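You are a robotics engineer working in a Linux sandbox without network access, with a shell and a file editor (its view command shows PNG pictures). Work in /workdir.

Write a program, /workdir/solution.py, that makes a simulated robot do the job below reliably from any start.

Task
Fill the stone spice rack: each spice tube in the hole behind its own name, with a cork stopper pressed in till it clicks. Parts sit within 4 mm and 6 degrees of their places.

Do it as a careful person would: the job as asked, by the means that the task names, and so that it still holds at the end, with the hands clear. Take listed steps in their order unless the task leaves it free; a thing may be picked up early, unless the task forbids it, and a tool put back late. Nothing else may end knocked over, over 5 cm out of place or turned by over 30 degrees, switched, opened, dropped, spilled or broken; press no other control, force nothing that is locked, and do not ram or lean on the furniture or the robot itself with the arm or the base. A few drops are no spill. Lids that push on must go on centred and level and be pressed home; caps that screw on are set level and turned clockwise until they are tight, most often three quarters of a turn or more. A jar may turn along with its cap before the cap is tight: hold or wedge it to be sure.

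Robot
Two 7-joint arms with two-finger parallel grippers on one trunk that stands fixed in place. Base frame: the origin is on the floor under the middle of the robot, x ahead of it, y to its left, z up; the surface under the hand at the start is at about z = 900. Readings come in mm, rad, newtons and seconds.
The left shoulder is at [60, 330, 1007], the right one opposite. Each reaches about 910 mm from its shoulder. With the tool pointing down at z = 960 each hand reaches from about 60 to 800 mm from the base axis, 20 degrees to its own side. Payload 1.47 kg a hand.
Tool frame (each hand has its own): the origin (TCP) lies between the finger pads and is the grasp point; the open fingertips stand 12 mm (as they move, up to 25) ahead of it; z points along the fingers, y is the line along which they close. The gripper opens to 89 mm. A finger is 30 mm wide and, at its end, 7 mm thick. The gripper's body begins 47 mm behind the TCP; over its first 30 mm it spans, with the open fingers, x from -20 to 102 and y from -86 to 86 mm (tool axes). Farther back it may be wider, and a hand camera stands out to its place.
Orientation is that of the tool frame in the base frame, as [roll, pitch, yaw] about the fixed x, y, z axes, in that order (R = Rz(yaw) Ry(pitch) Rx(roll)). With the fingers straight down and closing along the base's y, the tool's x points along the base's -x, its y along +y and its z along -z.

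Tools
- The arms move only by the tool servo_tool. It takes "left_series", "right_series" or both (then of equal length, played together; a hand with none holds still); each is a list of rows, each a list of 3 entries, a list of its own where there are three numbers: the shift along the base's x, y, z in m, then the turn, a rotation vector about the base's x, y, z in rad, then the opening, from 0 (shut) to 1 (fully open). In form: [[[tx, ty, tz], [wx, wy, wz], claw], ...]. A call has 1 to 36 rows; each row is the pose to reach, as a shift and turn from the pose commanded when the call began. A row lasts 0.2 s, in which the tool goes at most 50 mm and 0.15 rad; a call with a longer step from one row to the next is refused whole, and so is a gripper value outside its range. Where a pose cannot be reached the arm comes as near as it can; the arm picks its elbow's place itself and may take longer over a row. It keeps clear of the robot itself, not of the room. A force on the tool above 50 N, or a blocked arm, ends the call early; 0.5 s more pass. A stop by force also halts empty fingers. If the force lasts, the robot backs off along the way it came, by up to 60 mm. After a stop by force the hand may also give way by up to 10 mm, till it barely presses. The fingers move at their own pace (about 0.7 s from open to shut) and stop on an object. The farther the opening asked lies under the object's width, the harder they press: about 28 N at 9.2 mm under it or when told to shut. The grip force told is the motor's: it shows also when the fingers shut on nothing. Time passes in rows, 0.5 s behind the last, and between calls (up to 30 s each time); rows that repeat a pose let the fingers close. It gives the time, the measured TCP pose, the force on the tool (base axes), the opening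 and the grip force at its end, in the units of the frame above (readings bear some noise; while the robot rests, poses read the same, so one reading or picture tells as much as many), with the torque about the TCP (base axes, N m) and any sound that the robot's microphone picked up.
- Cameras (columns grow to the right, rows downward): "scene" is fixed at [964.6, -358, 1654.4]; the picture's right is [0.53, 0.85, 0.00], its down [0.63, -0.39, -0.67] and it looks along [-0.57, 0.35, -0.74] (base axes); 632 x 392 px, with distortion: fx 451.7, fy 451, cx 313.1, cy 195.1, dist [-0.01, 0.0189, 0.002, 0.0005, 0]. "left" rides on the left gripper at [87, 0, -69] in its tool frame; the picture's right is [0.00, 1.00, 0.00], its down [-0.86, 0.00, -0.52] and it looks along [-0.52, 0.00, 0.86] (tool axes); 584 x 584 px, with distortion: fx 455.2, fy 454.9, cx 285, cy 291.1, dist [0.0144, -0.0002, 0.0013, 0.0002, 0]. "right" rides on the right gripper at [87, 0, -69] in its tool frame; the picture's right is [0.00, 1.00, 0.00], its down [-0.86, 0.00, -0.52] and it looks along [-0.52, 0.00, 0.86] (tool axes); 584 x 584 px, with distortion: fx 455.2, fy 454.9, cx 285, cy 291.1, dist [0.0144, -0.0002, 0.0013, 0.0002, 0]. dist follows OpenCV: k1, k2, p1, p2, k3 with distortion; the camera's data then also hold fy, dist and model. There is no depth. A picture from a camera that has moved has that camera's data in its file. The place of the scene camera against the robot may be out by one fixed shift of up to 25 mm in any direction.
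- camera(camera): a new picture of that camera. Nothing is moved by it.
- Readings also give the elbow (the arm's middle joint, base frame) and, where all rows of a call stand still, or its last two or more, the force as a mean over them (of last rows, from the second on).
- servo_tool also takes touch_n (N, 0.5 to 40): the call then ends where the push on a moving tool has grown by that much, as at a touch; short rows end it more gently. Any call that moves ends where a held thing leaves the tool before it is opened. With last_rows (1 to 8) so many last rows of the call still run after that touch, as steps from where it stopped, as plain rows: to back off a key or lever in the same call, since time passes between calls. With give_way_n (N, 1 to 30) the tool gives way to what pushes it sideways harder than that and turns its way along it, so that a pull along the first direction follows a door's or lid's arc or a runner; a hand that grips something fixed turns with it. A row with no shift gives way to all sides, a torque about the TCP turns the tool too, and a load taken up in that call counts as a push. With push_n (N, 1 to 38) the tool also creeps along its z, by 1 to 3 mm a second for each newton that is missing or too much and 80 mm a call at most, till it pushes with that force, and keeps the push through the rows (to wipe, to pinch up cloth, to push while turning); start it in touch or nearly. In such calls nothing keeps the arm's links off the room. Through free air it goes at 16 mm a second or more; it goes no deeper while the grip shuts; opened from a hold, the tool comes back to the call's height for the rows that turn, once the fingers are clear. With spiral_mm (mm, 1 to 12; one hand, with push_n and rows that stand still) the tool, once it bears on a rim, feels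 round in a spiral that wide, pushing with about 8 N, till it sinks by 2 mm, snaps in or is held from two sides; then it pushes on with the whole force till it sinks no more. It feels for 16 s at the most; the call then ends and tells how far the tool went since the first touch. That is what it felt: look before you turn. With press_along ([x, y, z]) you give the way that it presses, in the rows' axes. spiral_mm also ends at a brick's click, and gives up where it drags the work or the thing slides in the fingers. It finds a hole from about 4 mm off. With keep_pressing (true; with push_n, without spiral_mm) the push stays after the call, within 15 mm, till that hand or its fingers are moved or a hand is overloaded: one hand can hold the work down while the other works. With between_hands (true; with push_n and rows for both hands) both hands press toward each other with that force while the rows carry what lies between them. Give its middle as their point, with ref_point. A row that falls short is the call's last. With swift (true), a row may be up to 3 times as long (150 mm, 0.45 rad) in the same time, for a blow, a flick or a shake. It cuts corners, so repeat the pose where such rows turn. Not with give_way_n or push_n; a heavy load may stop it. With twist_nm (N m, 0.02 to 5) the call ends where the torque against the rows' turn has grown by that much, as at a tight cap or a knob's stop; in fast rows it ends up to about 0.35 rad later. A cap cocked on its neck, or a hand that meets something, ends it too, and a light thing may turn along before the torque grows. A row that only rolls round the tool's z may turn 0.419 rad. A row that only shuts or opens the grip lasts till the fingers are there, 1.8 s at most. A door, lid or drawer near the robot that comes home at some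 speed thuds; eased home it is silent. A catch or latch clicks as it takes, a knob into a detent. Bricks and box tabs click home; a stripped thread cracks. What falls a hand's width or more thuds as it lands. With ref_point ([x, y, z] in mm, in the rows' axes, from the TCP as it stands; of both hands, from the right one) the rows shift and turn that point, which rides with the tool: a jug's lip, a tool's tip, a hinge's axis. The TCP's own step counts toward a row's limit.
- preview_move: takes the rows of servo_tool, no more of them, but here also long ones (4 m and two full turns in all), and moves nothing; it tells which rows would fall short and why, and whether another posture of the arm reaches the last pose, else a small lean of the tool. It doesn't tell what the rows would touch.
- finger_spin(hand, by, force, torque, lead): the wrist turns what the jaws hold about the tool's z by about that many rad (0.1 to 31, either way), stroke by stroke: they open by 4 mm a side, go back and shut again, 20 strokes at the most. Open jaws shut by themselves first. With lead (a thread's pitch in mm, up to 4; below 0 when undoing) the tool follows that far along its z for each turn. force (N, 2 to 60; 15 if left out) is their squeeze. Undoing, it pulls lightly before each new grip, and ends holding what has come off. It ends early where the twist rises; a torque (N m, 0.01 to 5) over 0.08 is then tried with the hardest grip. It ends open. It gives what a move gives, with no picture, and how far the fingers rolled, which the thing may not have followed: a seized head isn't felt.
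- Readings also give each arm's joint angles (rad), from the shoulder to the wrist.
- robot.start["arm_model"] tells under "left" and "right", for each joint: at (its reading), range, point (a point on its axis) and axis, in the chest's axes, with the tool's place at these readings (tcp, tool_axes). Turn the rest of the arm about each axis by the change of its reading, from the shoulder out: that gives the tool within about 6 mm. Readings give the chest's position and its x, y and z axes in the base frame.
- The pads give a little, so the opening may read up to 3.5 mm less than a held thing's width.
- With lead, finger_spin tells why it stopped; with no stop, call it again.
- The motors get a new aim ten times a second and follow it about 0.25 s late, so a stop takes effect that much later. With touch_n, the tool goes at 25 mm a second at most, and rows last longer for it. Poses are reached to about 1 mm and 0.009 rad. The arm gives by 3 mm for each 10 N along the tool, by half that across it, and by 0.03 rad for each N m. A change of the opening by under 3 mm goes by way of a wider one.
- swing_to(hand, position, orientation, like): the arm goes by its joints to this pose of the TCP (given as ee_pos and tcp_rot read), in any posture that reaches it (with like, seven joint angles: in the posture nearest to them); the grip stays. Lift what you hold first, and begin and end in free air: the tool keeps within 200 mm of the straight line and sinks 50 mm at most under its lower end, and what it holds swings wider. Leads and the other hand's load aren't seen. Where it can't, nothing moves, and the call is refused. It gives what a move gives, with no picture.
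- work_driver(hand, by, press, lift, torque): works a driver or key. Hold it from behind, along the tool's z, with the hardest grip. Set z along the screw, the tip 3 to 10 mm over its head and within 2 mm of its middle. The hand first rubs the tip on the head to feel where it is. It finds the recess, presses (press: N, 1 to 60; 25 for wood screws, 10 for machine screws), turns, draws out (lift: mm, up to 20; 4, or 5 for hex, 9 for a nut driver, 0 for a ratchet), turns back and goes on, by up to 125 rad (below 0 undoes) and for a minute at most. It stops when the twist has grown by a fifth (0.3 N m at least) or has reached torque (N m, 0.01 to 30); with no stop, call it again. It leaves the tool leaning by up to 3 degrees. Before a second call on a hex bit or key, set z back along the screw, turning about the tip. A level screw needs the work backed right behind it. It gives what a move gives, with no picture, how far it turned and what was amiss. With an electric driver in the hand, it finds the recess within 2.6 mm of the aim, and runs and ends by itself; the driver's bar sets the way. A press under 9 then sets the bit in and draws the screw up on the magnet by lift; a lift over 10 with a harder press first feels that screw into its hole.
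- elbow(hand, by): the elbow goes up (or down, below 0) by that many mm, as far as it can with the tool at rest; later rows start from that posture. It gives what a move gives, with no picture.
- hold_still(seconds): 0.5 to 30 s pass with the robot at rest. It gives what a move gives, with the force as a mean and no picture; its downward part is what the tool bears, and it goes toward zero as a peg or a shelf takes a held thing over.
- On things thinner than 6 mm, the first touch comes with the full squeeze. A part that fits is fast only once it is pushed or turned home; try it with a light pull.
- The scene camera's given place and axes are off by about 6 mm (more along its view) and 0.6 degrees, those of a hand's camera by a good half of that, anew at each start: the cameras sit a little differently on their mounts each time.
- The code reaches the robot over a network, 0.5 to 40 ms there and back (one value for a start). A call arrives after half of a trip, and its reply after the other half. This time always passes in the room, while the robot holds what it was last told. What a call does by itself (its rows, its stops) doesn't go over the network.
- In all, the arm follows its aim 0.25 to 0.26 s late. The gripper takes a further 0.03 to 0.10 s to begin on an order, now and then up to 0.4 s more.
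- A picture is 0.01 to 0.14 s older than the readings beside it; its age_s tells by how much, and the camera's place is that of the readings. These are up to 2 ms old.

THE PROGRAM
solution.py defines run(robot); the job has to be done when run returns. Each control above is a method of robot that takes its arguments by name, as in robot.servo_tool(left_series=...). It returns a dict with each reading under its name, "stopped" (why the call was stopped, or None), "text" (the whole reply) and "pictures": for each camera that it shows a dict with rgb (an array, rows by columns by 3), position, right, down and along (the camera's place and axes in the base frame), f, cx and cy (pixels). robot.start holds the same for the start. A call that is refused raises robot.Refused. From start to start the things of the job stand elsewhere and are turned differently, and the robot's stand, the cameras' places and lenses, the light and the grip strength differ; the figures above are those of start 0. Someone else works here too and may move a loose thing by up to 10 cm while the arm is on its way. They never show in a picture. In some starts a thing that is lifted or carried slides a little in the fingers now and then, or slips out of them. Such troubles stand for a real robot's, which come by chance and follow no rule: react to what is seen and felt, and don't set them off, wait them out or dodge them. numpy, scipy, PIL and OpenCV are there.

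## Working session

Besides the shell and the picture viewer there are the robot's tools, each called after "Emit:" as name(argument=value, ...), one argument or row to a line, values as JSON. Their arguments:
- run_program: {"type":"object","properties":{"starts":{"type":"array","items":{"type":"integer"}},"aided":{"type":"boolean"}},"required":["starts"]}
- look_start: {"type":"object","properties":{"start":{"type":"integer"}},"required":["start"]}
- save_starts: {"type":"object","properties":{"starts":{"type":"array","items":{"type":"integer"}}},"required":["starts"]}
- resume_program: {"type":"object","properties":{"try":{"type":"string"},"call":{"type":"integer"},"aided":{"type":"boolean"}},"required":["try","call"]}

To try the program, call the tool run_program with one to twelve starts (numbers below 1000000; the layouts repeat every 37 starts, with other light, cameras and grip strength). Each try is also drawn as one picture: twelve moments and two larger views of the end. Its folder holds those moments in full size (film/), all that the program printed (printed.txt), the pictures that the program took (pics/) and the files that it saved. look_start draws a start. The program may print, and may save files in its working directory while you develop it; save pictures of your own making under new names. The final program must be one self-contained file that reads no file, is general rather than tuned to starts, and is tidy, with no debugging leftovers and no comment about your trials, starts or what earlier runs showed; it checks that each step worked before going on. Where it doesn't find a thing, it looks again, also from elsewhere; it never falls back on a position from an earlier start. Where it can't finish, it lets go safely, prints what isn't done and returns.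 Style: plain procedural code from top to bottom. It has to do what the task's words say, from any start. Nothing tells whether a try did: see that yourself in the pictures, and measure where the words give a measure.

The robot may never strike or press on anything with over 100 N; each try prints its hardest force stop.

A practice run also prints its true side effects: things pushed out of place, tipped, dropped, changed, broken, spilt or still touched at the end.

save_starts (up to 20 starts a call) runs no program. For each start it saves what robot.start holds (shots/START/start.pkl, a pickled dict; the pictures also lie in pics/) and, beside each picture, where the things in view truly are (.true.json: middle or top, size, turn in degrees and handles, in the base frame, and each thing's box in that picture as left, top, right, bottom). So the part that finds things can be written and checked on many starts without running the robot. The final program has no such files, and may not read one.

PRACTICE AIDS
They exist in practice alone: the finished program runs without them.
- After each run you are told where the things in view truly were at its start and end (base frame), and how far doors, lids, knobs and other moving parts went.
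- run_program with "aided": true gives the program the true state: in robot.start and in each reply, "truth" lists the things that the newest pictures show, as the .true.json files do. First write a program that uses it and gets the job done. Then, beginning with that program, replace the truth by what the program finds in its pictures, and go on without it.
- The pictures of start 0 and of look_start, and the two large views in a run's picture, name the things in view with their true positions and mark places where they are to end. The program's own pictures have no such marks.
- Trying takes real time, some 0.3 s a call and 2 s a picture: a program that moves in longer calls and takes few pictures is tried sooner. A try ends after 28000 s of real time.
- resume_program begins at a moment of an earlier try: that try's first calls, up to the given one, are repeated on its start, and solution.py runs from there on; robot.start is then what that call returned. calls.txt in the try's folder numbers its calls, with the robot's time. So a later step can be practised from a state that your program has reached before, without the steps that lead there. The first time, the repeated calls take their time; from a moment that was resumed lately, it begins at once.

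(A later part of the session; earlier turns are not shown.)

Emit:
run_program(
  starts=[448,452,454,445,447,451,457,459,463,467,471,477],
  aided=true,
)

```text
start 448: the program ran to its end; ended at 2398 s after 1931 calls; force stops 0; side effects: none; picture: runs/022_start448/film.png
truly, at the start (base frame, mm): stone spice rack middle [546.0, -72.0, 919.0], turned 18.0 degrees; cinnamon tube middle [414.0, 125.0, 963.0], turned -113.0 degrees; cloves tube middle [471.0, 102.0, 963.0], turned -88.0 degrees; star anise tube middle [413.0, 173.0, 963.0], turned -63.0 degrees; cardamom tube middle [468.0, 198.0, 963.0], turned -113.0 degrees; orange peel tube middle [416.0, 77.0, 963.0], turned -88.0 degrees; allspice tube middle [470.0, 150.0, 963.0], turned -63.0 degrees; ginger tube middle [473.0, 55.0, 963.0], turned -113.0 degrees; cork stopper middle [415.0, -336.0, 913.0], turned -36.0 degrees; cork stopper middle [490.0, -293.0, 913.0], turned -63.0 degrees; cork stopper middle [463.0, -499.0, 913.0], turned -65.0 degrees; cork stopper middle [408.0, -283.0, 913.0], turned -92.0 degrees; cork stopper middle [373.0, -430.0, 913.0], turned -64.0 degrees; cork stopper middle [574.0, -333.0, 913.0], turned -115.0 degrees; cork stopper middle [453.0, -401.0, 913.0], turned -111.0 degrees; tube carrier middle [442.0, 126.0, 915.0], turned -88.0 degrees
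truly, at the end (base frame, mm): stone spice rack middle [546.0, -72.0, 919.0], turned 18.0 degrees; cinnamon tube middle [419.0, -99.0, 963.0], turned -35.0 degrees; cloves tube middle [461.0, -87.0, 963.0], turned -104.0 degrees; star anise tube middle [502.0, -73.0, 963.0], turned -20.0 degrees; cardamom tube middle [543.0, -58.0, 963.0], turned -113.0 degrees; orange peel tube middle [582.0, -46.0, 963.0], turned -125.0 degrees; allspice tube middle [623.0, -32.0, 963.0], turned -69.0 degrees; ginger tube middle [666.0, -18.0, 963.0], turned -177.0 degrees; cork stopper middle [543.0, -58.0, 1019.0], turned 8.0 degrees; cork stopper middle [666.0, -18.0, 1019.0], turned -43.0 degrees; cork stopper middle [623.0, -32.0, 1019.0], turned -12.0 degrees; cork stopper middle [502.0, -73.0, 1019.0], turned -112.0 degrees; cork stopper middle [461.0, -87.0, 1019.0], turned 43.0 degrees; cork stopper middle [419.0, -99.0, 1019.0], turned -31.0 degrees; cork stopper middle [582.0, -46.0, 1019.0], turned -71.0 degrees; steel stock pot middle [670.0, -603.0, 976.0], turned 0.0 degrees
Setback: a part slipped out of the fingers
Setback: a part is no longer where it was
Setback: the left hand was held up on its way
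Setback: a part slipped out of the fingers
Setback: a part slipped out of the fingers
Setback: a part is missing
Setback: a part is no longer where it was
Setback: a part is missing
Setback: a part would not go in
Setback: a part is missing
The rack is filled and corked.

start 452: the program ran to its end; ended at 1653 s after 1341 calls; force stops 0; side effects: none; picture: runs/022_start452/film.png
truly, at the start (base frame, mm): stone spice rack middle [713.0, -72.0, 919.0], turned -2.0 degrees; cinnamon tube middle [513.0, 82.0, 963.0], turned -116.0 degrees; cloves tube middle [569.0, 58.0, 963.0], turned -91.0 degrees; star anise tube middle [514.0, 130.0, 963.0], turned -66.0 degrees; cardamom tube middle [570.0, 154.0, 963.0], turned -116.0 degrees; orange peel tube middle [513.0, 34.0, 963.0], turned -91.0 degrees; allspice tube middle [569.0, 106.0, 963.0], turned -66.0 degrees; ginger tube middle [568.0, 10.0, 963.0], turned -116.0 degrees; cork stopper middle [494.0, -258.0, 913.0], turned -56.0 degrees; cork stopper middle [525.0, -357.0, 913.0], turned 1.0 degrees; cork stopper middle [474.0, -462.0, 913.0], turned -69.0 degrees; cork stopper middle [570.0, -229.0, 913.0], turned -68.0 degrees; cork stopper middle [558.0, -420.0, 913.0], turned -62.0 degrees; cork stopper middle [580.0, -354.0, 913.0], turned -45.0 degrees; cork stopper middle [736.0, -275.0, 913.0], turned -111.0 degrees; tube carrier middle [541.0, 82.0, 915.0], turned -91.0 degrees
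truly, at the end (base frame, mm): stone spice rack middle [713.0, -73.0, 919.0], turned -2.0 degrees; cinnamon tube middle [584.0, -55.0, 963.0], turned -144.0 degrees; cloves tube middle [628.0, -56.0, 963.0], turned -78.0 degrees; star anise tube middle [670.0, -57.0, 963.0], turned -148.0 degrees; cardamom tube middle [714.0, -59.0, 963.0], turned -156.0 degrees; orange peel tube middle [757.0, -60.0, 963.0], turned -147.0 degrees; allspice tube middle [799.0, -61.0, 963.0], turned 33.0 degrees; ginger tube middle [842.0, -63.0, 963.0], turned -171.0 degrees; cork stopper middle [628.0, -56.0, 1019.0], turned -69.0 degrees; cork stopper middle [757.0, -60.0, 1019.0], turned 17.0 degrees; cork stopper middle [714.0, -59.0, 1019.0], turned -98.0 degrees; cork stopper middle [670.0, -57.0, 1019.0], turned -64.0 degrees; cork stopper middle [799.0, -61.0, 1019.0], turned -39.0 degrees; cork stopper middle [842.0, -63.0, 1019.0], turned -25.0 degrees; cork stopper middle [866.0, -296.0, 913.0], turned -48.0 degrees; tube carrier middle [541.0, 82.0, 915.0], turned -91.0 degrees
Setback: a part slipped out of the fingers
Setback: a part slipped out of the fingers
Setback: a part slipped out of the fingers
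Setback: the fingers did not close on the part
Setback: a part is missing
Setback: the right hand was held up on its way
Setback: a part is no longer where it was
Setback: a part is missing
Setback: the right hand was held up on its way
Setback: the right hand was held up on its way
Not done: the cinnamon tube is not corked

start 454: the program ran to its end; ended at 1066 s after 853 calls; force stops 0; side effects: none; picture: runs/022_start454/film.png
truly, at the start (base frame, mm): stone spice rack middle [623.0, -51.0, 919.0], turned 177.0 degrees; cinnamon tube middle [648.0, 231.0, 963.0], turned -113.0 degrees; cloves tube middle [705.0, 209.0, 963.0], turned -88.0 degrees; star anise tube middle [647.0, 279.0, 963.0], turned -63.0 degrees; cardamom tube middle [702.0, 305.0, 963.0], turned -113.0 degrees; orange peel tube middle [650.0, 183.0, 963.0], turned -88.0 degrees; allspice tube middle [704.0, 257.0, 963.0], turned -63.0 degrees; ginger tube middle [706.0, 161.0, 963.0], turned -113.0 degrees; cork stopper middle [528.0, -205.0, 913.0], turned -73.0 degrees; cork stopper middle [586.0, -289.0, 913.0], turned 23.0 degrees; cork stopper middle [481.0, -413.0, 913.0], turned -91.0 degrees; cork stopper middle [700.0, -298.0, 913.0], turned -16.0 degrees; cork stopper middle [725.0, -425.0, 913.0], turned -67.0 degrees; cork stopper middle [652.0, -234.0, 913.0], turned -111.0 degrees; cork stopper middle [648.0, -310.0, 913.0], turned 168.0 degrees; tube carrier middle [676.0, 232.0, 915.0], turned -88.0 degrees
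truly, at the end (base frame, mm): stone spice rack middle [623.0, -51.0, 919.0], turned 177.0 degrees; cinnamon tube middle [751.0, -71.0, 963.0], turned -147.0 degrees; cloves tube middle [709.0, -69.0, 963.0], turned -19.0 degrees; star anise tube middle [665.0, -68.0, 963.0], turned -67.0 degrees; cardamom tube middle [622.0, -66.0, 963.0], turned -70.0 degrees; orange peel tube middle [579.0, -63.0, 963.0], turned -88.0 degrees; allspice tube middle [537.0, -60.0, 963.0], turned -74.0 degrees; ginger tube middle [493.0, -59.0, 963.0], turned -109.0 degrees; cork stopper middle [665.0, -68.0, 1019.0], turned -80.0 degrees; cork stopper middle [622.0, -66.0, 1019.0], turned -10.0 degrees; cork stopper middle [709.0, -69.0, 1019.0], turned -62.0 degrees; cork stopper middle [579.0, -63.0, 1019.0], turned -9.0 degrees; cork stopper middle [493.0, -59.0, 1019.0], turned -35.0 degrees; cork stopper middle [751.0, -71.0, 1019.0], turned -100.0 degrees; cork stopper middle [537.0, -60.0, 1019.0], turned -157.0 degrees; tube carrier middle [676.0, 232.0, 915.0], turned -88.0 degrees
Setback: a part slipped out of the fingers
Setback: a part is no longer where it was
Setback: a part slipped out of the fingers
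Setback: a part slipped out of the fingers
The rack is filled and corked.

start 445: the program ran to its end; ended at 1196 s after 947 calls; force stops 0; side effects: none; picture: runs/022_start445/film.png
truly, at the start (base frame, mm): stone spice rack middle [625.0, 15.0, 919.0], turned 32.0 degrees; cinnamon tube middle [528.0, 356.0, 963.0], turned -91.0 degrees; cloves tube middle [589.0, 357.0, 963.0], turned -66.0 degrees; star anise tube middle [508.0, 400.0, 963.0], turned -41.0 degrees; cardamom tube middle [550.0, 445.0, 963.0], turned -91.0 degrees; orange peel tube middle [548.0, 312.0, 963.0], turned -66.0 degrees; allspice tube middle [569.0, 401.0, 963.0], turned -41.0 degrees; ginger tube middle [609.0, 313.0, 963.0], turned -91.0 degrees; cork stopper middle [533.0, -198.0, 913.0], turned -75.0 degrees; cork stopper middle [474.0, -262.0, 913.0], turned 169.0 degrees; cork stopper middle [526.0, -264.0, 913.0], turned -88.0 degrees; cork stopper middle [600.0, -179.0, 913.0], turned -15.0 degrees; cork stopper middle [578.0, -285.0, 913.0], turned -83.0 degrees; cork stopper middle [726.0, -150.0, 913.0], turned -129.0 degrees; cork stopper middle [699.0, -295.0, 913.0], turned -64.0 degrees; tube carrier middle [554.0, 368.0, 915.0], turned -66.0 degrees
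truly, at the end (base frame, mm): stone spice rack middle [625.0, 15.0, 919.0], turned 32.0 degrees; cinnamon tube middle [508.0, -41.0, 963.0], turned -75.0 degrees; cloves tube middle [545.0, -19.0, 963.0], turned -37.0 degrees; star anise tube middle [582.0, 4.0, 963.0], turned -32.0 degrees; cardamom tube middle [618.0, 28.0, 963.0], turned -91.0 degrees; orange peel tube middle [654.0, 50.0, 963.0], turned -138.0 degrees; allspice tube middle [691.0, 72.0, 963.0], turned 30.0 degrees; ginger tube middle [727.0, 95.0, 963.0], turned 142.0 degrees; cork stopper middle [691.0, 72.0, 1019.0], turned -11.0 degrees; cork stopper middle [582.0, 4.0, 1019.0], turned -167.0 degrees; cork stopper middle [545.0, -19.0, 1019.0], turned -65.0 degrees; cork stopper middle [727.0, 95.0, 1019.0], turned 162.0 degrees; cork stopper middle [508.0, -41.0, 1019.0], turned 170.0 degrees; cork stopper middle [654.0, 50.0, 1019.0], turned -109.0 degrees; cork stopper middle [618.0, 28.0, 1019.0], turned 23.0 degrees; tube carrier middle [554.0, 367.0, 915.0], turned -66.0 degrees
Setback: a part slipped out of the fingers
Setback: a part slipped out of the fingers
Setback: a part slipped out of the fingers
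The rack is filled and corked.

start 447: the program ran to its end; ended at 1142 s after 736 calls; force stops 0; side effects: sr tube5 is still touched; picture: runs/022_start447/film.png
truly, at the start (base frame, mm): stone spice rack middle [619.0, 90.0, 919.0], turned 14.0 degrees; cinnamon tube middle [505.0, 407.0, 963.0], turned -124.0 degrees; cloves tube middle [557.0, 374.0, 963.0], turned -99.0 degrees; star anise tube middle [513.0, 454.0, 963.0], turned -74.0 degrees; cardamom tube middle [572.0, 469.0, 963.0], turned -124.0 degrees; orange peel tube middle [498.0, 359.0, 963.0], turned -99.0 degrees; allspice tube middle [564.0, 422.0, 963.0], turned -74.0 degrees; ginger tube middle [549.0, 327.0, 963.0], turned -124.0 degrees; cork stopper middle [478.0, -68.0, 913.0], turned -102.0 degrees; cork stopper middle [557.0, -67.0, 913.0], turned -82.0 degrees; cork stopper middle [498.0, -184.0, 913.0], turned -121.0 degrees; cork stopper middle [587.0, -121.0, 913.0], turned -80.0 degrees; cork stopper middle [700.0, -216.0, 913.0], turned -80.0 degrees; cork stopper middle [717.0, -119.0, 913.0], turned -123.0 degrees; cork stopper middle [615.0, -211.0, 913.0], turned -61.0 degrees; tube carrier middle [533.0, 402.0, 915.0], turned -99.0 degrees
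truly, at the end (base frame, mm): stone spice rack middle [619.0, 90.0, 919.0], turned 14.0 degrees; cinnamon tube middle [505.0, 407.0, 963.0], turned -124.0 degrees; cloves tube middle [557.0, 374.0, 963.0], turned -99.0 degrees; star anise tube middle [512.0, 454.0, 963.0], turned -74.0 degrees; cardamom tube middle [571.0, 469.0, 963.0], turned -124.0 degrees; orange peel tube middle [498.0, 359.0, 963.0], turned -99.0 degrees; allspice tube middle [579.0, -6.0, 954.0], turned -171.0 degrees; ginger tube middle [740.0, 134.0, 963.0], turned 140.0 degrees; cork stopper middle [478.0, -71.0, 913.0], turned -101.0 degrees; cork stopper middle [556.0, -68.0, 913.0], turned -82.0 degrees; cork stopper middle [498.0, -184.0, 913.0], turned -121.0 degrees; cork stopper middle [587.0, -121.0, 913.0], turned -80.0 degrees; cork stopper middle [700.0, -216.0, 913.0], turned -80.0 degrees; cork stopper middle [717.0, -119.0, 913.0], turned -123.0 degrees; cork stopper middle [615.0, -211.0, 913.0], turned -61.0 degrees; tube carrier middle [533.0, 402.0, 915.0], turned -99.0 degrees
Setback: a part slipped out of the fingers
Setback: the right hand was held up on its way
Setback: the right hand was held up on its way
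Setback: the right hand was held up on its way
Setback: the right hand was held up on its way
Setback: the right hand was held up on its way
Setback: there is no place to put the part down
Setback: the right hand was held up on its way
Setback: the right hand was held up on its way
Not done: the cinnamon tube is not in the rack; the cloves tube is not in the rack; the star anise tube is not in the rack; the cardamom tube is not in the rack; the orange peel tube is not in the rack; the allspice tube is not in the rack; the ginger tube is not corked

start 451: the program ran to its end; ended at 1693 s after 1279 calls; force stops 0; side effects: none; picture: runs/022_start451/film.png
truly, at the start (base frame, mm): stone spice rack middle [635.0, -4.0, 919.0], turned -82.0 degrees; cinnamon tube middle [573.0, 313.0, 963.0], turned -143.0 degrees; cloves tube middle [612.0, 266.0, 963.0], turned -118.0 degrees; star anise tube middle [595.0, 355.0, 963.0], turned -93.0 degrees; cardamom tube middle [656.0, 351.0, 963.0], turned -143.0 degrees; orange peel tube middle [551.0, 270.0, 963.0], turned -118.0 degrees; allspice tube middle [634.0, 308.0, 963.0], turned -93.0 degrees; ginger tube middle [590.0, 223.0, 963.0], turned -143.0 degrees; cork stopper middle [536.0, -103.0, 913.0], turned -103.0 degrees; cork stopper middle [436.0, -279.0, 913.0], turned -71.0 degrees; cork stopper middle [451.0, -385.0, 913.0], turned -82.0 degrees; cork stopper middle [526.0, -288.0, 913.0], turned -7.0 degrees; cork stopper middle [552.0, -347.0, 913.0], turned 73.0 degrees; cork stopper middle [683.0, -257.0, 913.0], turned -125.0 degrees; cork stopper middle [684.0, -311.0, 913.0], turned -92.0 degrees
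truly, at the end (base frame, mm): stone spice rack middle [635.0, -4.0, 919.0], turned -82.0 degrees; cinnamon tube middle [631.0, 125.0, 963.0], turned -159.0 degrees; cloves tube middle [637.0, 83.0, 963.0], turned 166.0 degrees; star anise tube middle [644.0, 41.0, 963.0], turned 151.0 degrees; cardamom tube middle [649.0, -3.0, 963.0], turned 146.0 degrees; orange peel tube middle [655.0, -46.0, 963.0], turned 134.0 degrees; allspice tube middle [660.0, -88.0, 963.0], turned 127.0 degrees; ginger tube middle [666.0, -131.0, 963.0], turned 122.0 degrees; cork stopper middle [631.0, 125.0, 1019.0], turned -98.0 degrees; cork stopper middle [649.0, -3.0, 1019.0], turned 37.0 degrees; cork stopper middle [666.0, -131.0, 1019.0], turned 19.0 degrees; cork stopper middle [644.0, 41.0, 1019.0], turned 65.0 degrees; cork stopper middle [637.0, 83.0, 1019.0], turned 154.0 degrees; cork stopper middle [660.0, -88.0, 1019.0], turned 51.0 degrees; cork stopper middle [655.0, -46.0, 1019.0], turned 8.0 degrees; tube carrier middle [598.0, 300.0, 915.0], turned -118.0 degrees
Setback: a part slipped out of the fingers
Setback: a part slipped out of the fingers
Setback: a part slipped out of the fingers
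Setback: a part is no longer where it was
Setback: a part is missing
The rack is filled and corked.

start 457: the program ran to its end; ended at 1461 s after 1033 calls; force stops 0; side effects: sr tube5 is still touched; picture: runs/022_start457/film.png
truly, at the start (base frame, mm): stone spice rack middle [616.0, -17.0, 919.0], turned -23.0 degrees; cinnamon tube middle [515.0, 242.0, 963.0], turned -89.0 degrees; cloves tube middle [576.0, 245.0, 963.0], turned -64.0 degrees; star anise tube middle [494.0, 285.0, 963.0], turned -39.0 degrees; cardamom tube middle [533.0, 331.0, 963.0], turned -89.0 degrees; orange peel tube middle [537.0, 199.0, 963.0], turned -64.0 degrees; allspice tube middle [555.0, 288.0, 963.0], turned -39.0 degrees; ginger tube middle [597.0, 202.0, 963.0], turned -89.0 degrees; cork stopper middle [537.0, -157.0, 913.0], turned -77.0 degrees; cork stopper middle [608.0, -254.0, 913.0], turned -113.0 degrees; cork stopper middle [526.0, -442.0, 913.0], turned 109.0 degrees; cork stopper middle [515.0, -294.0, 913.0], turned 172.0 degrees; cork stopper middle [581.0, -410.0, 913.0], turned -120.0 degrees; cork stopper middle [749.0, -218.0, 913.0], turned -139.0 degrees; cork stopper middle [694.0, -363.0, 913.0], turned -84.0 degrees; tube carrier middle [540.0, 254.0, 915.0], turned -64.0 degrees
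truly, at the end (base frame, mm): stone spice rack middle [616.0, -17.0, 919.0], turned -23.0 degrees; cinnamon tube middle [515.0, 242.0, 963.0], turned -89.0 degrees; cloves tube middle [576.0, 245.0, 963.0], turned -64.0 degrees; star anise tube middle [494.0, 285.0, 963.0], turned -39.0 degrees; cardamom tube middle [533.0, 331.0, 963.0], turned -89.0 degrees; orange peel tube middle [537.0, 199.0, 963.0], turned -64.0 degrees; allspice tube middle [520.0, -235.0, 1089.0], turned 157.0 degrees; ginger tube middle [740.0, -53.0, 963.0], turned -152.0 degrees; cork stopper middle [537.0, -157.0, 913.0], turned -77.0 degrees; cork stopper middle [608.0, -254.0, 913.0], turned -113.0 degrees; cork stopper middle [526.0, -442.0, 913.0], turned 109.0 degrees; cork stopper middle [515.0, -294.0, 913.0], turned 172.0 degrees; cork stopper middle [581.0, -410.0, 913.0], turned -120.0 degrees; cork stopper middle [749.0, -218.0, 913.0], turned -139.0 degrees; cork stopper middle [694.0, -363.0, 913.0], turned -84.0 degrees; steel stock pot middle [770.0, -553.0, 976.0], turned 0.0 degrees
Setback: a part slipped out of the fingers
Setback: the fingers did not close on the part
Setback: the right hand was held up on its way
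Setback: there is no place to put the part down
Setback: there is no place to put the part down
Setback: there is no place to put the part down
Setback: there is no place to put the part down
Setback: there is no place to put the part down
Setback: there is no place to put the part down
Not done: the cinnamon tube is not in the rack; the cloves tube is not in the rack; the star anise tube is not in the rack; the cardamom tube is not in the rack; the orange peel tube is not in the rack; the allspice tube is not in the rack; the ginger tube is not corked

start 459: the program ran to its end; ended at 2485 s after 1774 calls; force stops 0; side effects: sr stopper1 is still touched; picture: runs/022_start459/film.png
truly, at the start (base frame, mm): stone spice rack middle [683.0, 90.0, 919.0], turned 168.0 degrees; cinnamon tube middle [593.0, 354.0, 963.0], turned -112.0 degrees; cloves tube middle [651.0, 333.0, 963.0], turned -87.0 degrees; star anise tube middle [590.0, 402.0, 963.0], turned -62.0 degrees; cardamom tube middle [645.0, 429.0, 963.0], turned -112.0 degrees; orange peel tube middle [596.0, 306.0, 963.0], turned -87.0 degrees; allspice tube middle [648.0, 381.0, 963.0], turned -62.0 degrees; ginger tube middle [653.0, 285.0, 963.0], turned -112.0 degrees; cork stopper middle [608.0, -45.0, 913.0], turned -115.0 degrees; cork stopper middle [565.0, -138.0, 913.0], turned -58.0 degrees; cork stopper middle [587.0, -297.0, 913.0], turned -53.0 degrees; cork stopper middle [625.0, -119.0, 913.0], turned -60.0 degrees; cork stopper middle [591.0, -215.0, 913.0], turned -114.0 degrees; cork stopper middle [731.0, -171.0, 913.0], turned 71.0 degrees; cork stopper middle [726.0, -232.0, 913.0], turned -62.0 degrees
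truly, at the end (base frame, mm): stone spice rack middle [683.0, 90.0, 919.0], turned 168.0 degrees; cinnamon tube middle [805.0, 49.0, 963.0], turned -136.0 degrees; cloves tube middle [583.0, -16.0, 913.0], turned 111.0 degrees; star anise tube middle [722.0, 67.0, 963.0], turned -95.0 degrees; cardamom tube middle [680.0, 76.0, 963.0], turned -131.0 degrees; orange peel tube middle [637.0, 86.0, 963.0], turned -106.0 degrees; allspice tube middle [596.0, 92.0, 963.0], turned -90.0 degrees; ginger tube middle [553.0, 103.0, 963.0], turned -124.0 degrees; cork stopper middle [627.0, -70.0, 913.0], turned -108.0 degrees; cork stopper middle [579.0, -5.0, 940.0], turned 48.0 degrees; cork stopper middle [587.0, -297.0, 913.0], turned -53.0 degrees; cork stopper middle [625.0, -119.0, 913.0], turned -60.0 degrees; cork stopper middle [805.0, 49.0, 1019.0], turned -95.0 degrees; cork stopper middle [731.0, -171.0, 913.0], turned 71.0 degrees; cork stopper middle [726.0, -232.0, 913.0], turned -62.0 degrees; tube carrier middle [621.0, 356.0, 915.0], turned -86.0 degrees
Setback: a part slipped out of the fingers
Setback: a part slipped out of the fingers
Setback: a part slipped out of the fingers
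Setback: a part is no longer where it was
Setback: a part slipped out of the fingers
Setback: the right hand was held up on its way
Setback: the right hand was held up on its way
Setback: the right hand was held up on its way
Setback: the right hand was held up on its way
Setback: the right hand was held up on its way
Setback: the right hand was held up on its way
Setback: the right hand was held up on its way
Setback: the right hand was held up on its way
Not done: the cloves tube is not in the rack; the star anise tube is not corked; the cardamom tube is not corked; the orange peel tube is not corked; the allspice tube is not corked; the ginger tube is not corked

start 463: the program ran to its end; ended at 1500 s after 1153 calls; force stops 0; side effects: none; picture: runs/022_start463/film.png
truly, at the start (base frame, mm): stone spice rack middle [595.0, -8.0, 919.0], turned -90.0 degrees; cinnamon tube middle [491.0, 302.0, 963.0], turned -101.0 degrees; cloves tube middle [551.0, 292.0, 963.0], turned -76.0 degrees; star anise tube middle [480.0, 348.0, 963.0], turned -51.0 degrees; cardamom tube middle [528.0, 385.0, 963.0], turned -101.0 degrees; orange peel tube middle [503.0, 255.0, 963.0], turned -76.0 degrees; allspice tube middle [540.0, 338.0, 963.0], turned -51.0 degrees; ginger tube middle [563.0, 245.0, 963.0], turned -101.0 degrees; cork stopper middle [383.0, -208.0, 913.0], turned -113.0 degrees; cork stopper middle [419.0, -278.0, 913.0], turned -117.0 degrees; cork stopper middle [429.0, -355.0, 913.0], turned -7.0 degrees; cork stopper middle [497.0, -244.0, 913.0], turned -67.0 degrees; cork stopper middle [503.0, -311.0, 913.0], turned -59.0 degrees; cork stopper middle [610.0, -273.0, 913.0], turned -103.0 degrees; cork stopper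 middle [618.0, -324.0, 913.0], turned -86.0 degrees; tube carrier middle [518.0, 308.0, 915.0], turned -76.0 degrees
truly, at the end (base frame, mm): stone spice rack middle [595.0, -8.0, 919.0], turned -90.0 degrees; cinnamon tube middle [609.0, 123.0, 963.0], turned -121.0 degrees; cloves tube middle [609.0, 78.0, 963.0], turned -160.0 degrees; star anise tube middle [609.0, 35.0, 963.0], turned -78.0 degrees; cardamom tube middle [608.0, -7.0, 963.0], turned 167.0 degrees; orange peel tube middle [609.0, -50.0, 963.0], turned 144.0 degrees; allspice tube middle [608.0, -94.0, 963.0], turned -68.0 degrees; ginger tube middle [609.0, -137.0, 963.0], turned 121.0 degrees; cork stopper middle [609.0, -50.0, 1019.0], turned 49.0 degrees; cork stopper middle [609.0, 123.0, 1019.0], turned 56.0 degrees; cork stopper middle [608.0, -7.0, 1019.0], turned 125.0 degrees; cork stopper middle [609.0, 35.0, 1019.0], turned -7.0 degrees; cork stopper middle [609.0, 78.0, 1019.0], turned 9.0 degrees; cork stopper middle [608.0, -94.0, 1019.0], turned -140.0 degrees; cork stopper middle [609.0, -137.0, 1019.0], turned 10.0 degrees; tube carrier middle [518.0, 308.0, 915.0], turned -76.0 degrees
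Setback: a part slipped out of the fingers
Setback: a part slipped out of the fingers
Setback: the fingers did not close on the part
Setback: a part slipped out of the fingers
Setback: a part would not go in
The rack is filled and corked.

start 467: the program ran to its end; ended at 1230 s after 961 calls; force stops 0; side effects: none; picture: runs/022_start467/film.png
truly, at the start (base frame, mm): stone spice rack middle [730.0, 3.0, 919.0], turned -117.0 degrees; cinnamon tube middle [605.0, 288.0, 963.0], turned -123.0 degrees; cloves tube middle [657.0, 256.0, 963.0], turned -98.0 degrees; star anise tube middle [612.0, 335.0, 963.0], turned -73.0 degrees; cardamom tube middle [670.0, 351.0, 963.0], turned -123.0 degrees; orange peel tube middle [598.0, 240.0, 963.0], turned -98.0 degrees; allspice tube middle [664.0, 304.0, 963.0], turned -73.0 degrees; ginger tube middle [651.0, 208.0, 963.0], turned -123.0 degrees; cork stopper middle [577.0, -188.0, 913.0], turned -178.0 degrees; cork stopper middle [639.0, -199.0, 913.0], turned -84.0 degrees; cork stopper middle [565.0, -402.0, 913.0], turned -124.0 degrees; cork stopper middle [565.0, -309.0, 913.0], turned -145.0 degrees; cork stopper middle [620.0, -306.0, 913.0], turned -71.0 degrees; cork stopper middle [629.0, -250.0, 913.0], turned -103.0 degrees; cork stopper middle [763.0, -188.0, 913.0], turned -92.0 degrees
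truly, at the end (base frame, mm): stone spice rack middle [730.0, 3.0, 919.0], turned -117.0 degrees; cinnamon tube middle [800.0, 111.0, 963.0], turned 152.0 degrees; cloves tube middle [781.0, 75.0, 963.0], turned -18.0 degrees; star anise tube middle [763.0, 35.0, 963.0], turned -85.0 degrees; cardamom tube middle [743.0, -4.0, 963.0], turned 147.0 degrees; orange peel tube middle [723.0, -41.0, 963.0], turned -96.0 degrees; allspice tube middle [705.0, -81.0, 963.0], turned -73.0 degrees; ginger tube middle [685.0, -118.0, 963.0], turned -135.0 degrees; cork stopper middle [800.0, 111.0, 1019.0], turned -169.0 degrees; cork stopper middle [685.0, -118.0, 1019.0], turned -57.0 degrees; cork stopper middle [781.0, 75.0, 1019.0], turned -72.0 degrees; cork stopper middle [763.0, 35.0, 1019.0], turned -96.0 degrees; cork stopper middle [743.0, -4.0, 1019.0], turned -31.0 degrees; cork stopper middle [705.0, -81.0, 1019.0], turned -76.0 degrees; cork stopper middle [723.0, -41.0, 1019.0], turned -77.0 degrees; tube carrier middle [633.0, 284.0, 915.0], turned -98.0 degrees
Setback: a part slipped out of the fingers
Setback: a part slipped out of the fingers
Setback: a part slipped out of the fingers
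The rack is filled and corked.

start 471: the program ran to its end; ended at 992 s after 783 calls; force stops 0; side effects: none; picture: runs/022_start471/film.png
truly, at the start (base frame, mm): stone spice rack middle [660.0, -10.0, 919.0], turned -3.0 degrees; cinnamon tube middle [622.0, 264.0, 963.0], turned -148.0 degrees; cloves tube middle [656.0, 214.0, 963.0], turned -123.0 degrees; star anise tube middle [648.0, 305.0, 963.0], turned -98.0 degrees; cardamom tube middle [708.0, 295.0, 963.0], turned -148.0 degrees; orange peel tube middle [596.0, 224.0, 963.0], turned -123.0 degrees; allspice tube middle [682.0, 254.0, 963.0], turned -98.0 degrees; ginger tube middle [630.0, 174.0, 963.0], turned -148.0 degrees; cork stopper middle [525.0, -176.0, 913.0], turned -69.0 degrees; cork stopper middle [598.0, -239.0, 913.0], turned 123.0 degrees; cork stopper middle [568.0, -452.0, 913.0], turned -82.0 degrees; cork stopper middle [501.0, -254.0, 913.0], turned -116.0 degrees; cork stopper middle [518.0, -329.0, 913.0], turned -124.0 degrees; cork stopper middle [670.0, -252.0, 913.0], turned -101.0 degrees; cork stopper middle [629.0, -336.0, 913.0], turned -97.0 degrees; tube carrier middle [646.0, 249.0, 915.0], turned -123.0 degrees
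truly, at the end (base frame, mm): stone spice rack middle [660.0, -11.0, 919.0], turned -4.0 degrees; cinnamon tube middle [532.0, 11.0, 963.0], turned 153.0 degrees; cloves tube middle [574.0, 9.0, 963.0], turned -102.0 degrees; star anise tube middle [617.0, 7.0, 963.0], turned -159.0 degrees; cardamom tube middle [660.0, 3.0, 963.0], turned -164.0 degrees; orange peel tube middle [703.0, 0.0, 963.0], turned -167.0 degrees; allspice tube middle [747.0, -3.0, 963.0], turned -173.0 degrees; ginger tube middle [789.0, -3.0, 963.0], turned -169.0 degrees; cork stopper middle [551.0, -119.0, 913.0], turned -124.0 degrees; cork stopper middle [789.0, -3.0, 1019.0], turned 138.0 degrees; cork stopper middle [747.0, -3.0, 1019.0], turned -54.0 degrees; cork stopper middle [501.0, -254.0, 913.0], turned -116.0 degrees; cork stopper middle [518.0, -329.0, 913.0], turned -124.0 degrees; cork stopper middle [670.0, -252.0, 913.0], turned -101.0 degrees; cork stopper middle [629.0, -336.0, 913.0], turned -97.0 degrees; tube carrier middle [646.0, 249.0, 915.0], turned -123.0 degrees
Setback: a part slipped out of the fingers
Setback: a part slipped out of the fingers
Setback: a part slipped out of the fingers
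Setback: the right hand was held up on its way
Setback: the right hand was held up on its way
Setback: the right hand was held up on its way
Setback: the right hand was held up on its way
Setback: the right hand was held up on its way
Not done: the cinnamon tube is not corked; the cloves tube is not corked; the star anise tube is not corked; the cardamom tube is not corked; the orange peel tube is not corked

start 477: the program ran to its end; ended at 1327 s after 1050 calls; force stops 0; side effects: none; picture: runs/022_start477/film.png
truly, at the start (base frame, mm): stone spice rack middle [680.0, -121.0, 919.0], turned -91.0 degrees; cinnamon tube middle [649.0, 197.0, 963.0], turned -139.0 degrees; cloves tube middle [690.0, 152.0, 963.0], turned -114.0 degrees; star anise tube middle [669.0, 240.0, 963.0], turned -89.0 degrees; cardamom tube middle [729.0, 239.0, 963.0], turned -139.0 degrees; orange peel tube middle [629.0, 153.0, 963.0], turned -114.0 degrees; allspice tube middle [710.0, 195.0, 963.0], turned -89.0 degrees; ginger tube middle [670.0, 108.0, 963.0], turned -139.0 degrees; cork stopper middle [567.0, -258.0, 913.0], turned 99.0 degrees; cork stopper middle [525.0, -372.0, 913.0], turned -121.0 degrees; cork stopper middle [586.0, -492.0, 913.0], turned -105.0 degrees; cork stopper middle [628.0, -349.0, 913.0], turned 97.0 degrees; cork stopper middle [631.0, -440.0, 913.0], turned -90.0 degrees; cork stopper middle [589.0, -189.0, 913.0], turned 42.0 degrees; cork stopper middle [776.0, -391.0, 913.0], turned -83.0 degrees; tube carrier middle [674.0, 185.0, 915.0], turned -114.0 degrees
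truly, at the end (base frame, mm): stone spice rack middle [680.0, -121.0, 919.0], turned -91.0 degrees; cinnamon tube middle [696.0, 7.0, 963.0], turned 157.0 degrees; cloves tube middle [694.0, -35.0, 963.0], turned -151.0 degrees; star anise tube middle [694.0, -78.0, 963.0], turned -78.0 degrees; cardamom tube middle [695.0, -121.0, 963.0], turned 156.0 degrees; orange peel tube middle [693.0, -165.0, 963.0], turned -67.0 degrees; allspice tube middle [692.0, -209.0, 963.0], turned -101.0 degrees; ginger tube middle [694.0, -250.0, 963.0], turned 169.0 degrees; cork stopper middle [692.0, -209.0, 1019.0], turned 161.0 degrees; cork stopper middle [694.0, -35.0, 1019.0], turned -49.0 degrees; cork stopper middle [694.0, -78.0, 1019.0], turned -17.0 degrees; cork stopper middle [696.0, 7.0, 1019.0], turned 162.0 degrees; cork stopper middle [695.0, -121.0, 1019.0], turned -161.0 degrees; cork stopper middle [693.0, -165.0, 1019.0], turned -19.0 degrees; cork stopper middle [694.0, -250.0, 1019.0], turned 1.0 degrees; tube carrier middle [674.0, 185.0, 915.0], turned -114.0 degrees
Setback: a part slipped out of the fingers
Setback: a part slipped out of the fingers
Setback: a part slipped out of the fingers
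The rack is filled and corked.
```

```bash
cd /workdir; cat dev/ev.sh dev/sh.sh; grep -c leant runs/022*/log.txt | tr '\n' ' '; echo; sh dev/ev.sh 022_start447 170 | tail -24
```

```text
#!/bin/bash
# events of a run
grep -n "^SETBACK\|^DROPPED\|^FALLEN\|^plan\|^in_the_way\|stopped in\|force on" runs/$1/log.txt | sed -e 's/np.float64(\([^)]*\))/\1/g; s/array(\([^)]*\))/\1/g; s/ F \[.*\] g.*\] \[/ [/; s/; the commanded pose.*//; s/  */ /g' | cut -c1-${2:-170}
#!/bin/bash
# show lines a..b of a run's log, compactly
sed -n "$2,$3p" runs/$1/log.txt | grep -v "^find_rack\|^spot_\|^ \[\|^fit_resting\|^TRUTH rack\|^TRUTH .* tube" | sed -e "s/'hardest press[^']*', //g; s/'stops so far: [0-9]*',\? \?//; s/np.float64(\([^)]*\))/\1/g; s/; the commanded pose.*//; s/the force on the tool changed by as much as was asked/TOUCH/; s/{'touch_n': \([0-9]*\)}/T\1/; s/ servo//; s/ t[0-9.]* / /; s/ cpu.*//; s/  */ /g; s/\[ /[/g" | cut -c1-${4:-190}
runs/022_start445/log.txt:0 runs/022_start447/log.txt:0 runs/022_start448/log.txt:0 runs/022_start451/log.txt:0 runs/022_start452/log.txt:0 runs/022_start454/log.txt:0 runs/022_start457/log.txt:0 runs/022_start459/log.txt:0 runs/022_start463/log.txt:0 runs/022_start467/log.txt:0 runs/022_start471/log.txt:0 runs/022_start477/log.txt:0 
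818: #599 t856.7 servo r {'touch_n': 3} [517.3 188.6 943.4] [66.1 15.2] ["stopped in row 4 (right hand): the force on the tool changed by as much as was asked
829: #608 t874.8 servo r {'touch_n': 3} [696. -11.4 943.2] [25.7 15.2] ["stopped in row 3 (right hand): the force on the tool changed by as much as was asked
839: #616 t891.9 servo r {'touch_n': 3} [515.8 -23.1 943.3] [25.9 15.4] ["stopped in row 3 (right hand): the force on the tool changed by as much as was asked
850: #625 t910.8 servo r {'touch_n': 3} [577. 198.8 943.8] [50.2 14.9] ["stopped in row 3 (right hand): the force on the tool changed by as much as was asked
861: #634 t929.9 servo r {'touch_n': 3} [577.2 -13.9 943.5] [37.7 15. ] ["stopped in row 3 (right hand): the force on the tool changed by as much as was asked
865:SETBACK there is no place to put the part down
871: #641 t945.8 servo r {'touch_n': 3} [638.3 -31.3 943.3] [26.3 15.3] ["stopped in row 4 (right hand): the force on the tool changed by as much as was asked
881: #649 t963.0 servo r {'touch_n': 3} [518.4 188.6 943.4] [66.3 15. ] ["stopped in row 3 (right hand): the force on the tool changed by as much as was asked
892: #658 t982.6 servo r {'touch_n': 3} [697.9 -11.8 943.3] [25.9 15.1] ["stopped in row 3 (right hand): the force on the tool changed by as much as was asked
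902: #666 t998.9 servo r {'touch_n': 3} [516.7 -23.4 943.1] [26.3 15. ] ["stopped in row 3 (right hand): the force on the tool changed by as much as was asked
914: #676 t1017.6 servo r {'touch_n': 3} [576.5 195.3 943. ] [49.8 15. ] ["stopped in row 3 (right hand): the force on the tool changed by as much as was asked
923: #683 t1033.2 servo r {'touch_n': 4} [580.3 -16.3 957.9] [69.6 14.7] ["stopped in row 6 (right hand): the force on the tool changed by as much as was asked
924: #684 t1034.3 servo r {'touch_n': 4} [579.9 -16.3 957.8] [69.5 14.6] ["stopped in row 3 (right hand): the force on the tool changed by as much as was asked
925: #685 t1035.3 servo r {'touch_n': 4} [580.4 -16.7 958. ] [69.9 15.1] ["stopped in row 2 (right hand): the force on the tool changed by as much as was asked
926:SETBACK the right hand was held up on its way
935: #693 t1052.7 servo r {'touch_n': 3} [636.3 -32. 944.7] [25.9 15.1] ["stopped in row 3 (right hand): the force on the tool changed by as much as was asked
945: #701 t1070.0 servo r {'touch_n': 3} [518.7 186.9 940.5] [65.8 15.1] ["stopped in row 6 (right hand): the force on the tool changed by as much as was asked
957: #711 t1089.1 servo r {'touch_n': 3} [695.8 -11.2 938.6] [26. 15.1] ["stopped in row 5 (right hand): the force on the tool changed by as much as was asked
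967: #719 t1106.2 servo r {'touch_n': 3} [517.3 -21.6 938.9] [26. 14.9] ["stopped in row 5 (right hand): the force on the tool changed by as much as was asked
978: #728 t1125.8 servo r {'touch_n': 3} [577.1 196.2 938.5] [50.3 15.3] ["stopped in row 5 (right hand): the force on the tool changed by as much as was asked
986: #734 t1139.5 servo r {'touch_n': 4} [579.5 -12.8 980.5] [98.1 14.6] ["stopped in row 3 (right hand): the force on the tool changed by as much as was asked
987: #735 t1140.6 servo r {'touch_n': 4} [580.1 -13.3 979.2] [98.2 15.3] ["stopped in row 2 (right hand): the force on the tool changed by as much as was asked
988: #736 t1141.6 servo r {'touch_n': 4} [580.2 -13.4 978.6] [98.4 15.6] ["stopped in row 2 (right hand): the force on the tool changed by as much as was asked
989:SETBACK the right hand was held up on its way
```

```bash
cd /workdir && n=$(grep -n "^FALLEN" runs/022_start447/log.txt | head -1 | cut -d: -f1); sh dev/sh.sh 022_start447 $n $((n+34)) 150 | sed 's/ el \[[^]]*\] q \[[^]]*\]//'; echo; n=$(grep -n "^FALLEN" runs/022_start457/log.txt | head -1 | cut -d: -f1); grep -n "^FALLEN\|^SETBACK\|^plan" runs/022_start457/log.txt | cut -c1-160 | sed -n 3,14p
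```

```text
FALLEN allspice [639.21 -80.02 913.5 ] [-0.02 -1. 0. ] ('allspice tube', [639.0, -77.0, 914.0], -176.0, 90)
plan [0.49, 'right', 1.55, 0.26, 0.0]
 #282 r [645.2 -84.3 1113.8] [49.1 11.9] F [0.2, 0.0, -0.8] g 46.1 
 #283 r [641.6 -83.1 1097.7] [75.6 13.9] F [-0.2, 0.0, 0.7] g 46.1 
 #284 r [639.8 -85.2 1089.7] [88.8 14.6] F [0.0, 0.7, -0.4] g 46.1 
 #285 r T4 [638.2 -83.7 1025.3] [88.9 15. ] F [0.2, 0.3, -0.2] g 46.1 
 #286 r T4 [639.4 -85.8 974.7] [88.9 15. ] F [0.0, -0.1, 0.8] g 46.1 
 #287 r T4 [638.4 -83.9 929.8] [88.8 14.7] F [-0.3, 1.0, 0.2] g 46.1 
 #288 r [638.5 -83.8 930.1] [88.8 14.8] F [0.3, -0.9, 1.3] g 26.7 
putting 0.0 [15. 26.]
putting 4.2 [15. 66.]
putting 0.2 [15. 26.]
putting 4.0 [15. 50.]
putting 0.0 [15. 46.]
putting 0.0 [15. 38.]
putting 0.0 [15. 46.]
 #289 r [639.9 -84.4 978.1] [88.8 14.7] F [0.0, -0.9, -0.5] g 26.7 
 #290 r [637.2 -83.1 1027. ] [88.9 14.8] F [0.9, 0.5, -1.0] g 26.7 
 #291 r [637.3 -83.9 1072.9] [88.9 14.8] F [0.2, 0.2, -0.4] g 26.7 
 #292 r [622.3 -89.5 1140.7] [88.9 14.8] F [0.0, -0.2, -0.3] g 26.7 
 #293 r [587.4 -67.4 1138.9] [74.8 14.8] F [0.1, 0.1, -0.5] g 26.7 
 #294 r [552.3 -45.2 1140.1] [59.9 15.2] F [0.4, 0.1, 0.5] g 26.7 
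 #295 r [517.2 -22.1 1140.6] [46.4 14.9] F [0.5, 0.5, -0.7] g 26.7 
 #296 r T4 [517.9 -23.6 1059.5] [46. 14.8] F [0.6, 0.3, -0.6] g 26.7 
 #297 r T4 [514.3 -22.6 974.2] [46. 15.2] F [-0.5, 0.4, -1.0] g 26.7 
 #298 r T4 [518.1 -23.9 956.4] [46. 15.2] F [0.5, -0.4, 1.2] g 26.7 ["stopped in row 6 (rig
 #299 r T4 [517.8 -23.3 956.1] [46. 15.1] F [-0.2, 0.2, 0.3] g 26.7 ["stopped in row 3 (rig
 #300 r T4 [518.1 -23.4 955.7] [46. 15.1] F [-0.5, 0.3, 0.2] g 26.7 ["stopped in row 3 (rig
SETBACK the right hand was held up on its way
 #301 r [518.1 -24.5 1023.5] [45.9 15. ] F [-0.3, -0.4, -1.2] g 26.7 
 #302 r [516.9 -22.5 1093.6] [45.9 14.9] F [-1.0, -0.8, -0.5] g 26.7 
 #303 r [518.9 -22.4 1139. ] [46.1 14.9] F [0.7, -0.8, -0.9] g 26.7 
 #304 r [516.1 -65.2 1146.2] [41.7 14.8] F [-0.6, 0.0, -0.5] g 26.7 
 #305 r [510.4 -109.6 1151.8] [36.6 15.1] F [0.7, 0.1, -1.1] g 26.7 
 #306 r [506. -148. 1157.6] [32.3 14.9] F [-1.3, -0.2, -0.6] g 26.7 

244:plan [6.88, 0.23, -1.64, 'allspice', 'left', array([520., -80., 900.])]
276:SETBACK a part slipped out of the fingers
441:FALLEN allspice [563.33 -53.92 913.5 ] [-0.21 -0.98  0.  ] ('allspice tube', [575.0, -52.0, 946.0], 0.0, 46)
442:plan [2.94, 'right', -1.78, -0.31, 1.57]
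451:SETBACK the fingers did not close on the part
616:FALLEN allspice [564.4  -52.18 913.5 ] [-0.29 -0.96  0.  ] ('allspice tube', [570.0, -50.0, 946.0], 1.0, 46)
617:plan [2.97, 'right', 1.28, 0.94, -1.57]
637:SETBACK the right hand was held up on its way
856:FALLEN allspice [659.    57.51 913.5 ] [-0.24  0.97  0.  ] ('allspice tube', [656.0, 46.0, 934.0], 163.0, 65)
857:plan [2.86, 'left', 1.81, -0.31, 1.57]
960:SETBACK there is no place to put the part down
1053:SETBACK there is no place to put the part down
```

```bash
cd /workdir && ls runs/022_start447/film/ | tr '\n' ' '; python - <<'E'
import cv2,numpy as np,glob
fs=sorted(glob.glob('runs/022_start447/film/*'))
a=cv2.imread('runs/022_start447/film.png'); b=cv2.imread('runs/022_start457/film.png'); c=cv2.imread('runs/022_start459/film.png')
cv2.imwrite('dev/v.jpg',np.vstack([a[600:],b[600:],c[600:]]),[1,90])
E
```

```text
00_0s.png 01_38s.png 02_82s.png 03_124s.png 04_174s.png 05_247s.png 06_403s.png 07_559s.png 08_690s.png 09_806s.png 10_996s.png 11_1142s.png 
```

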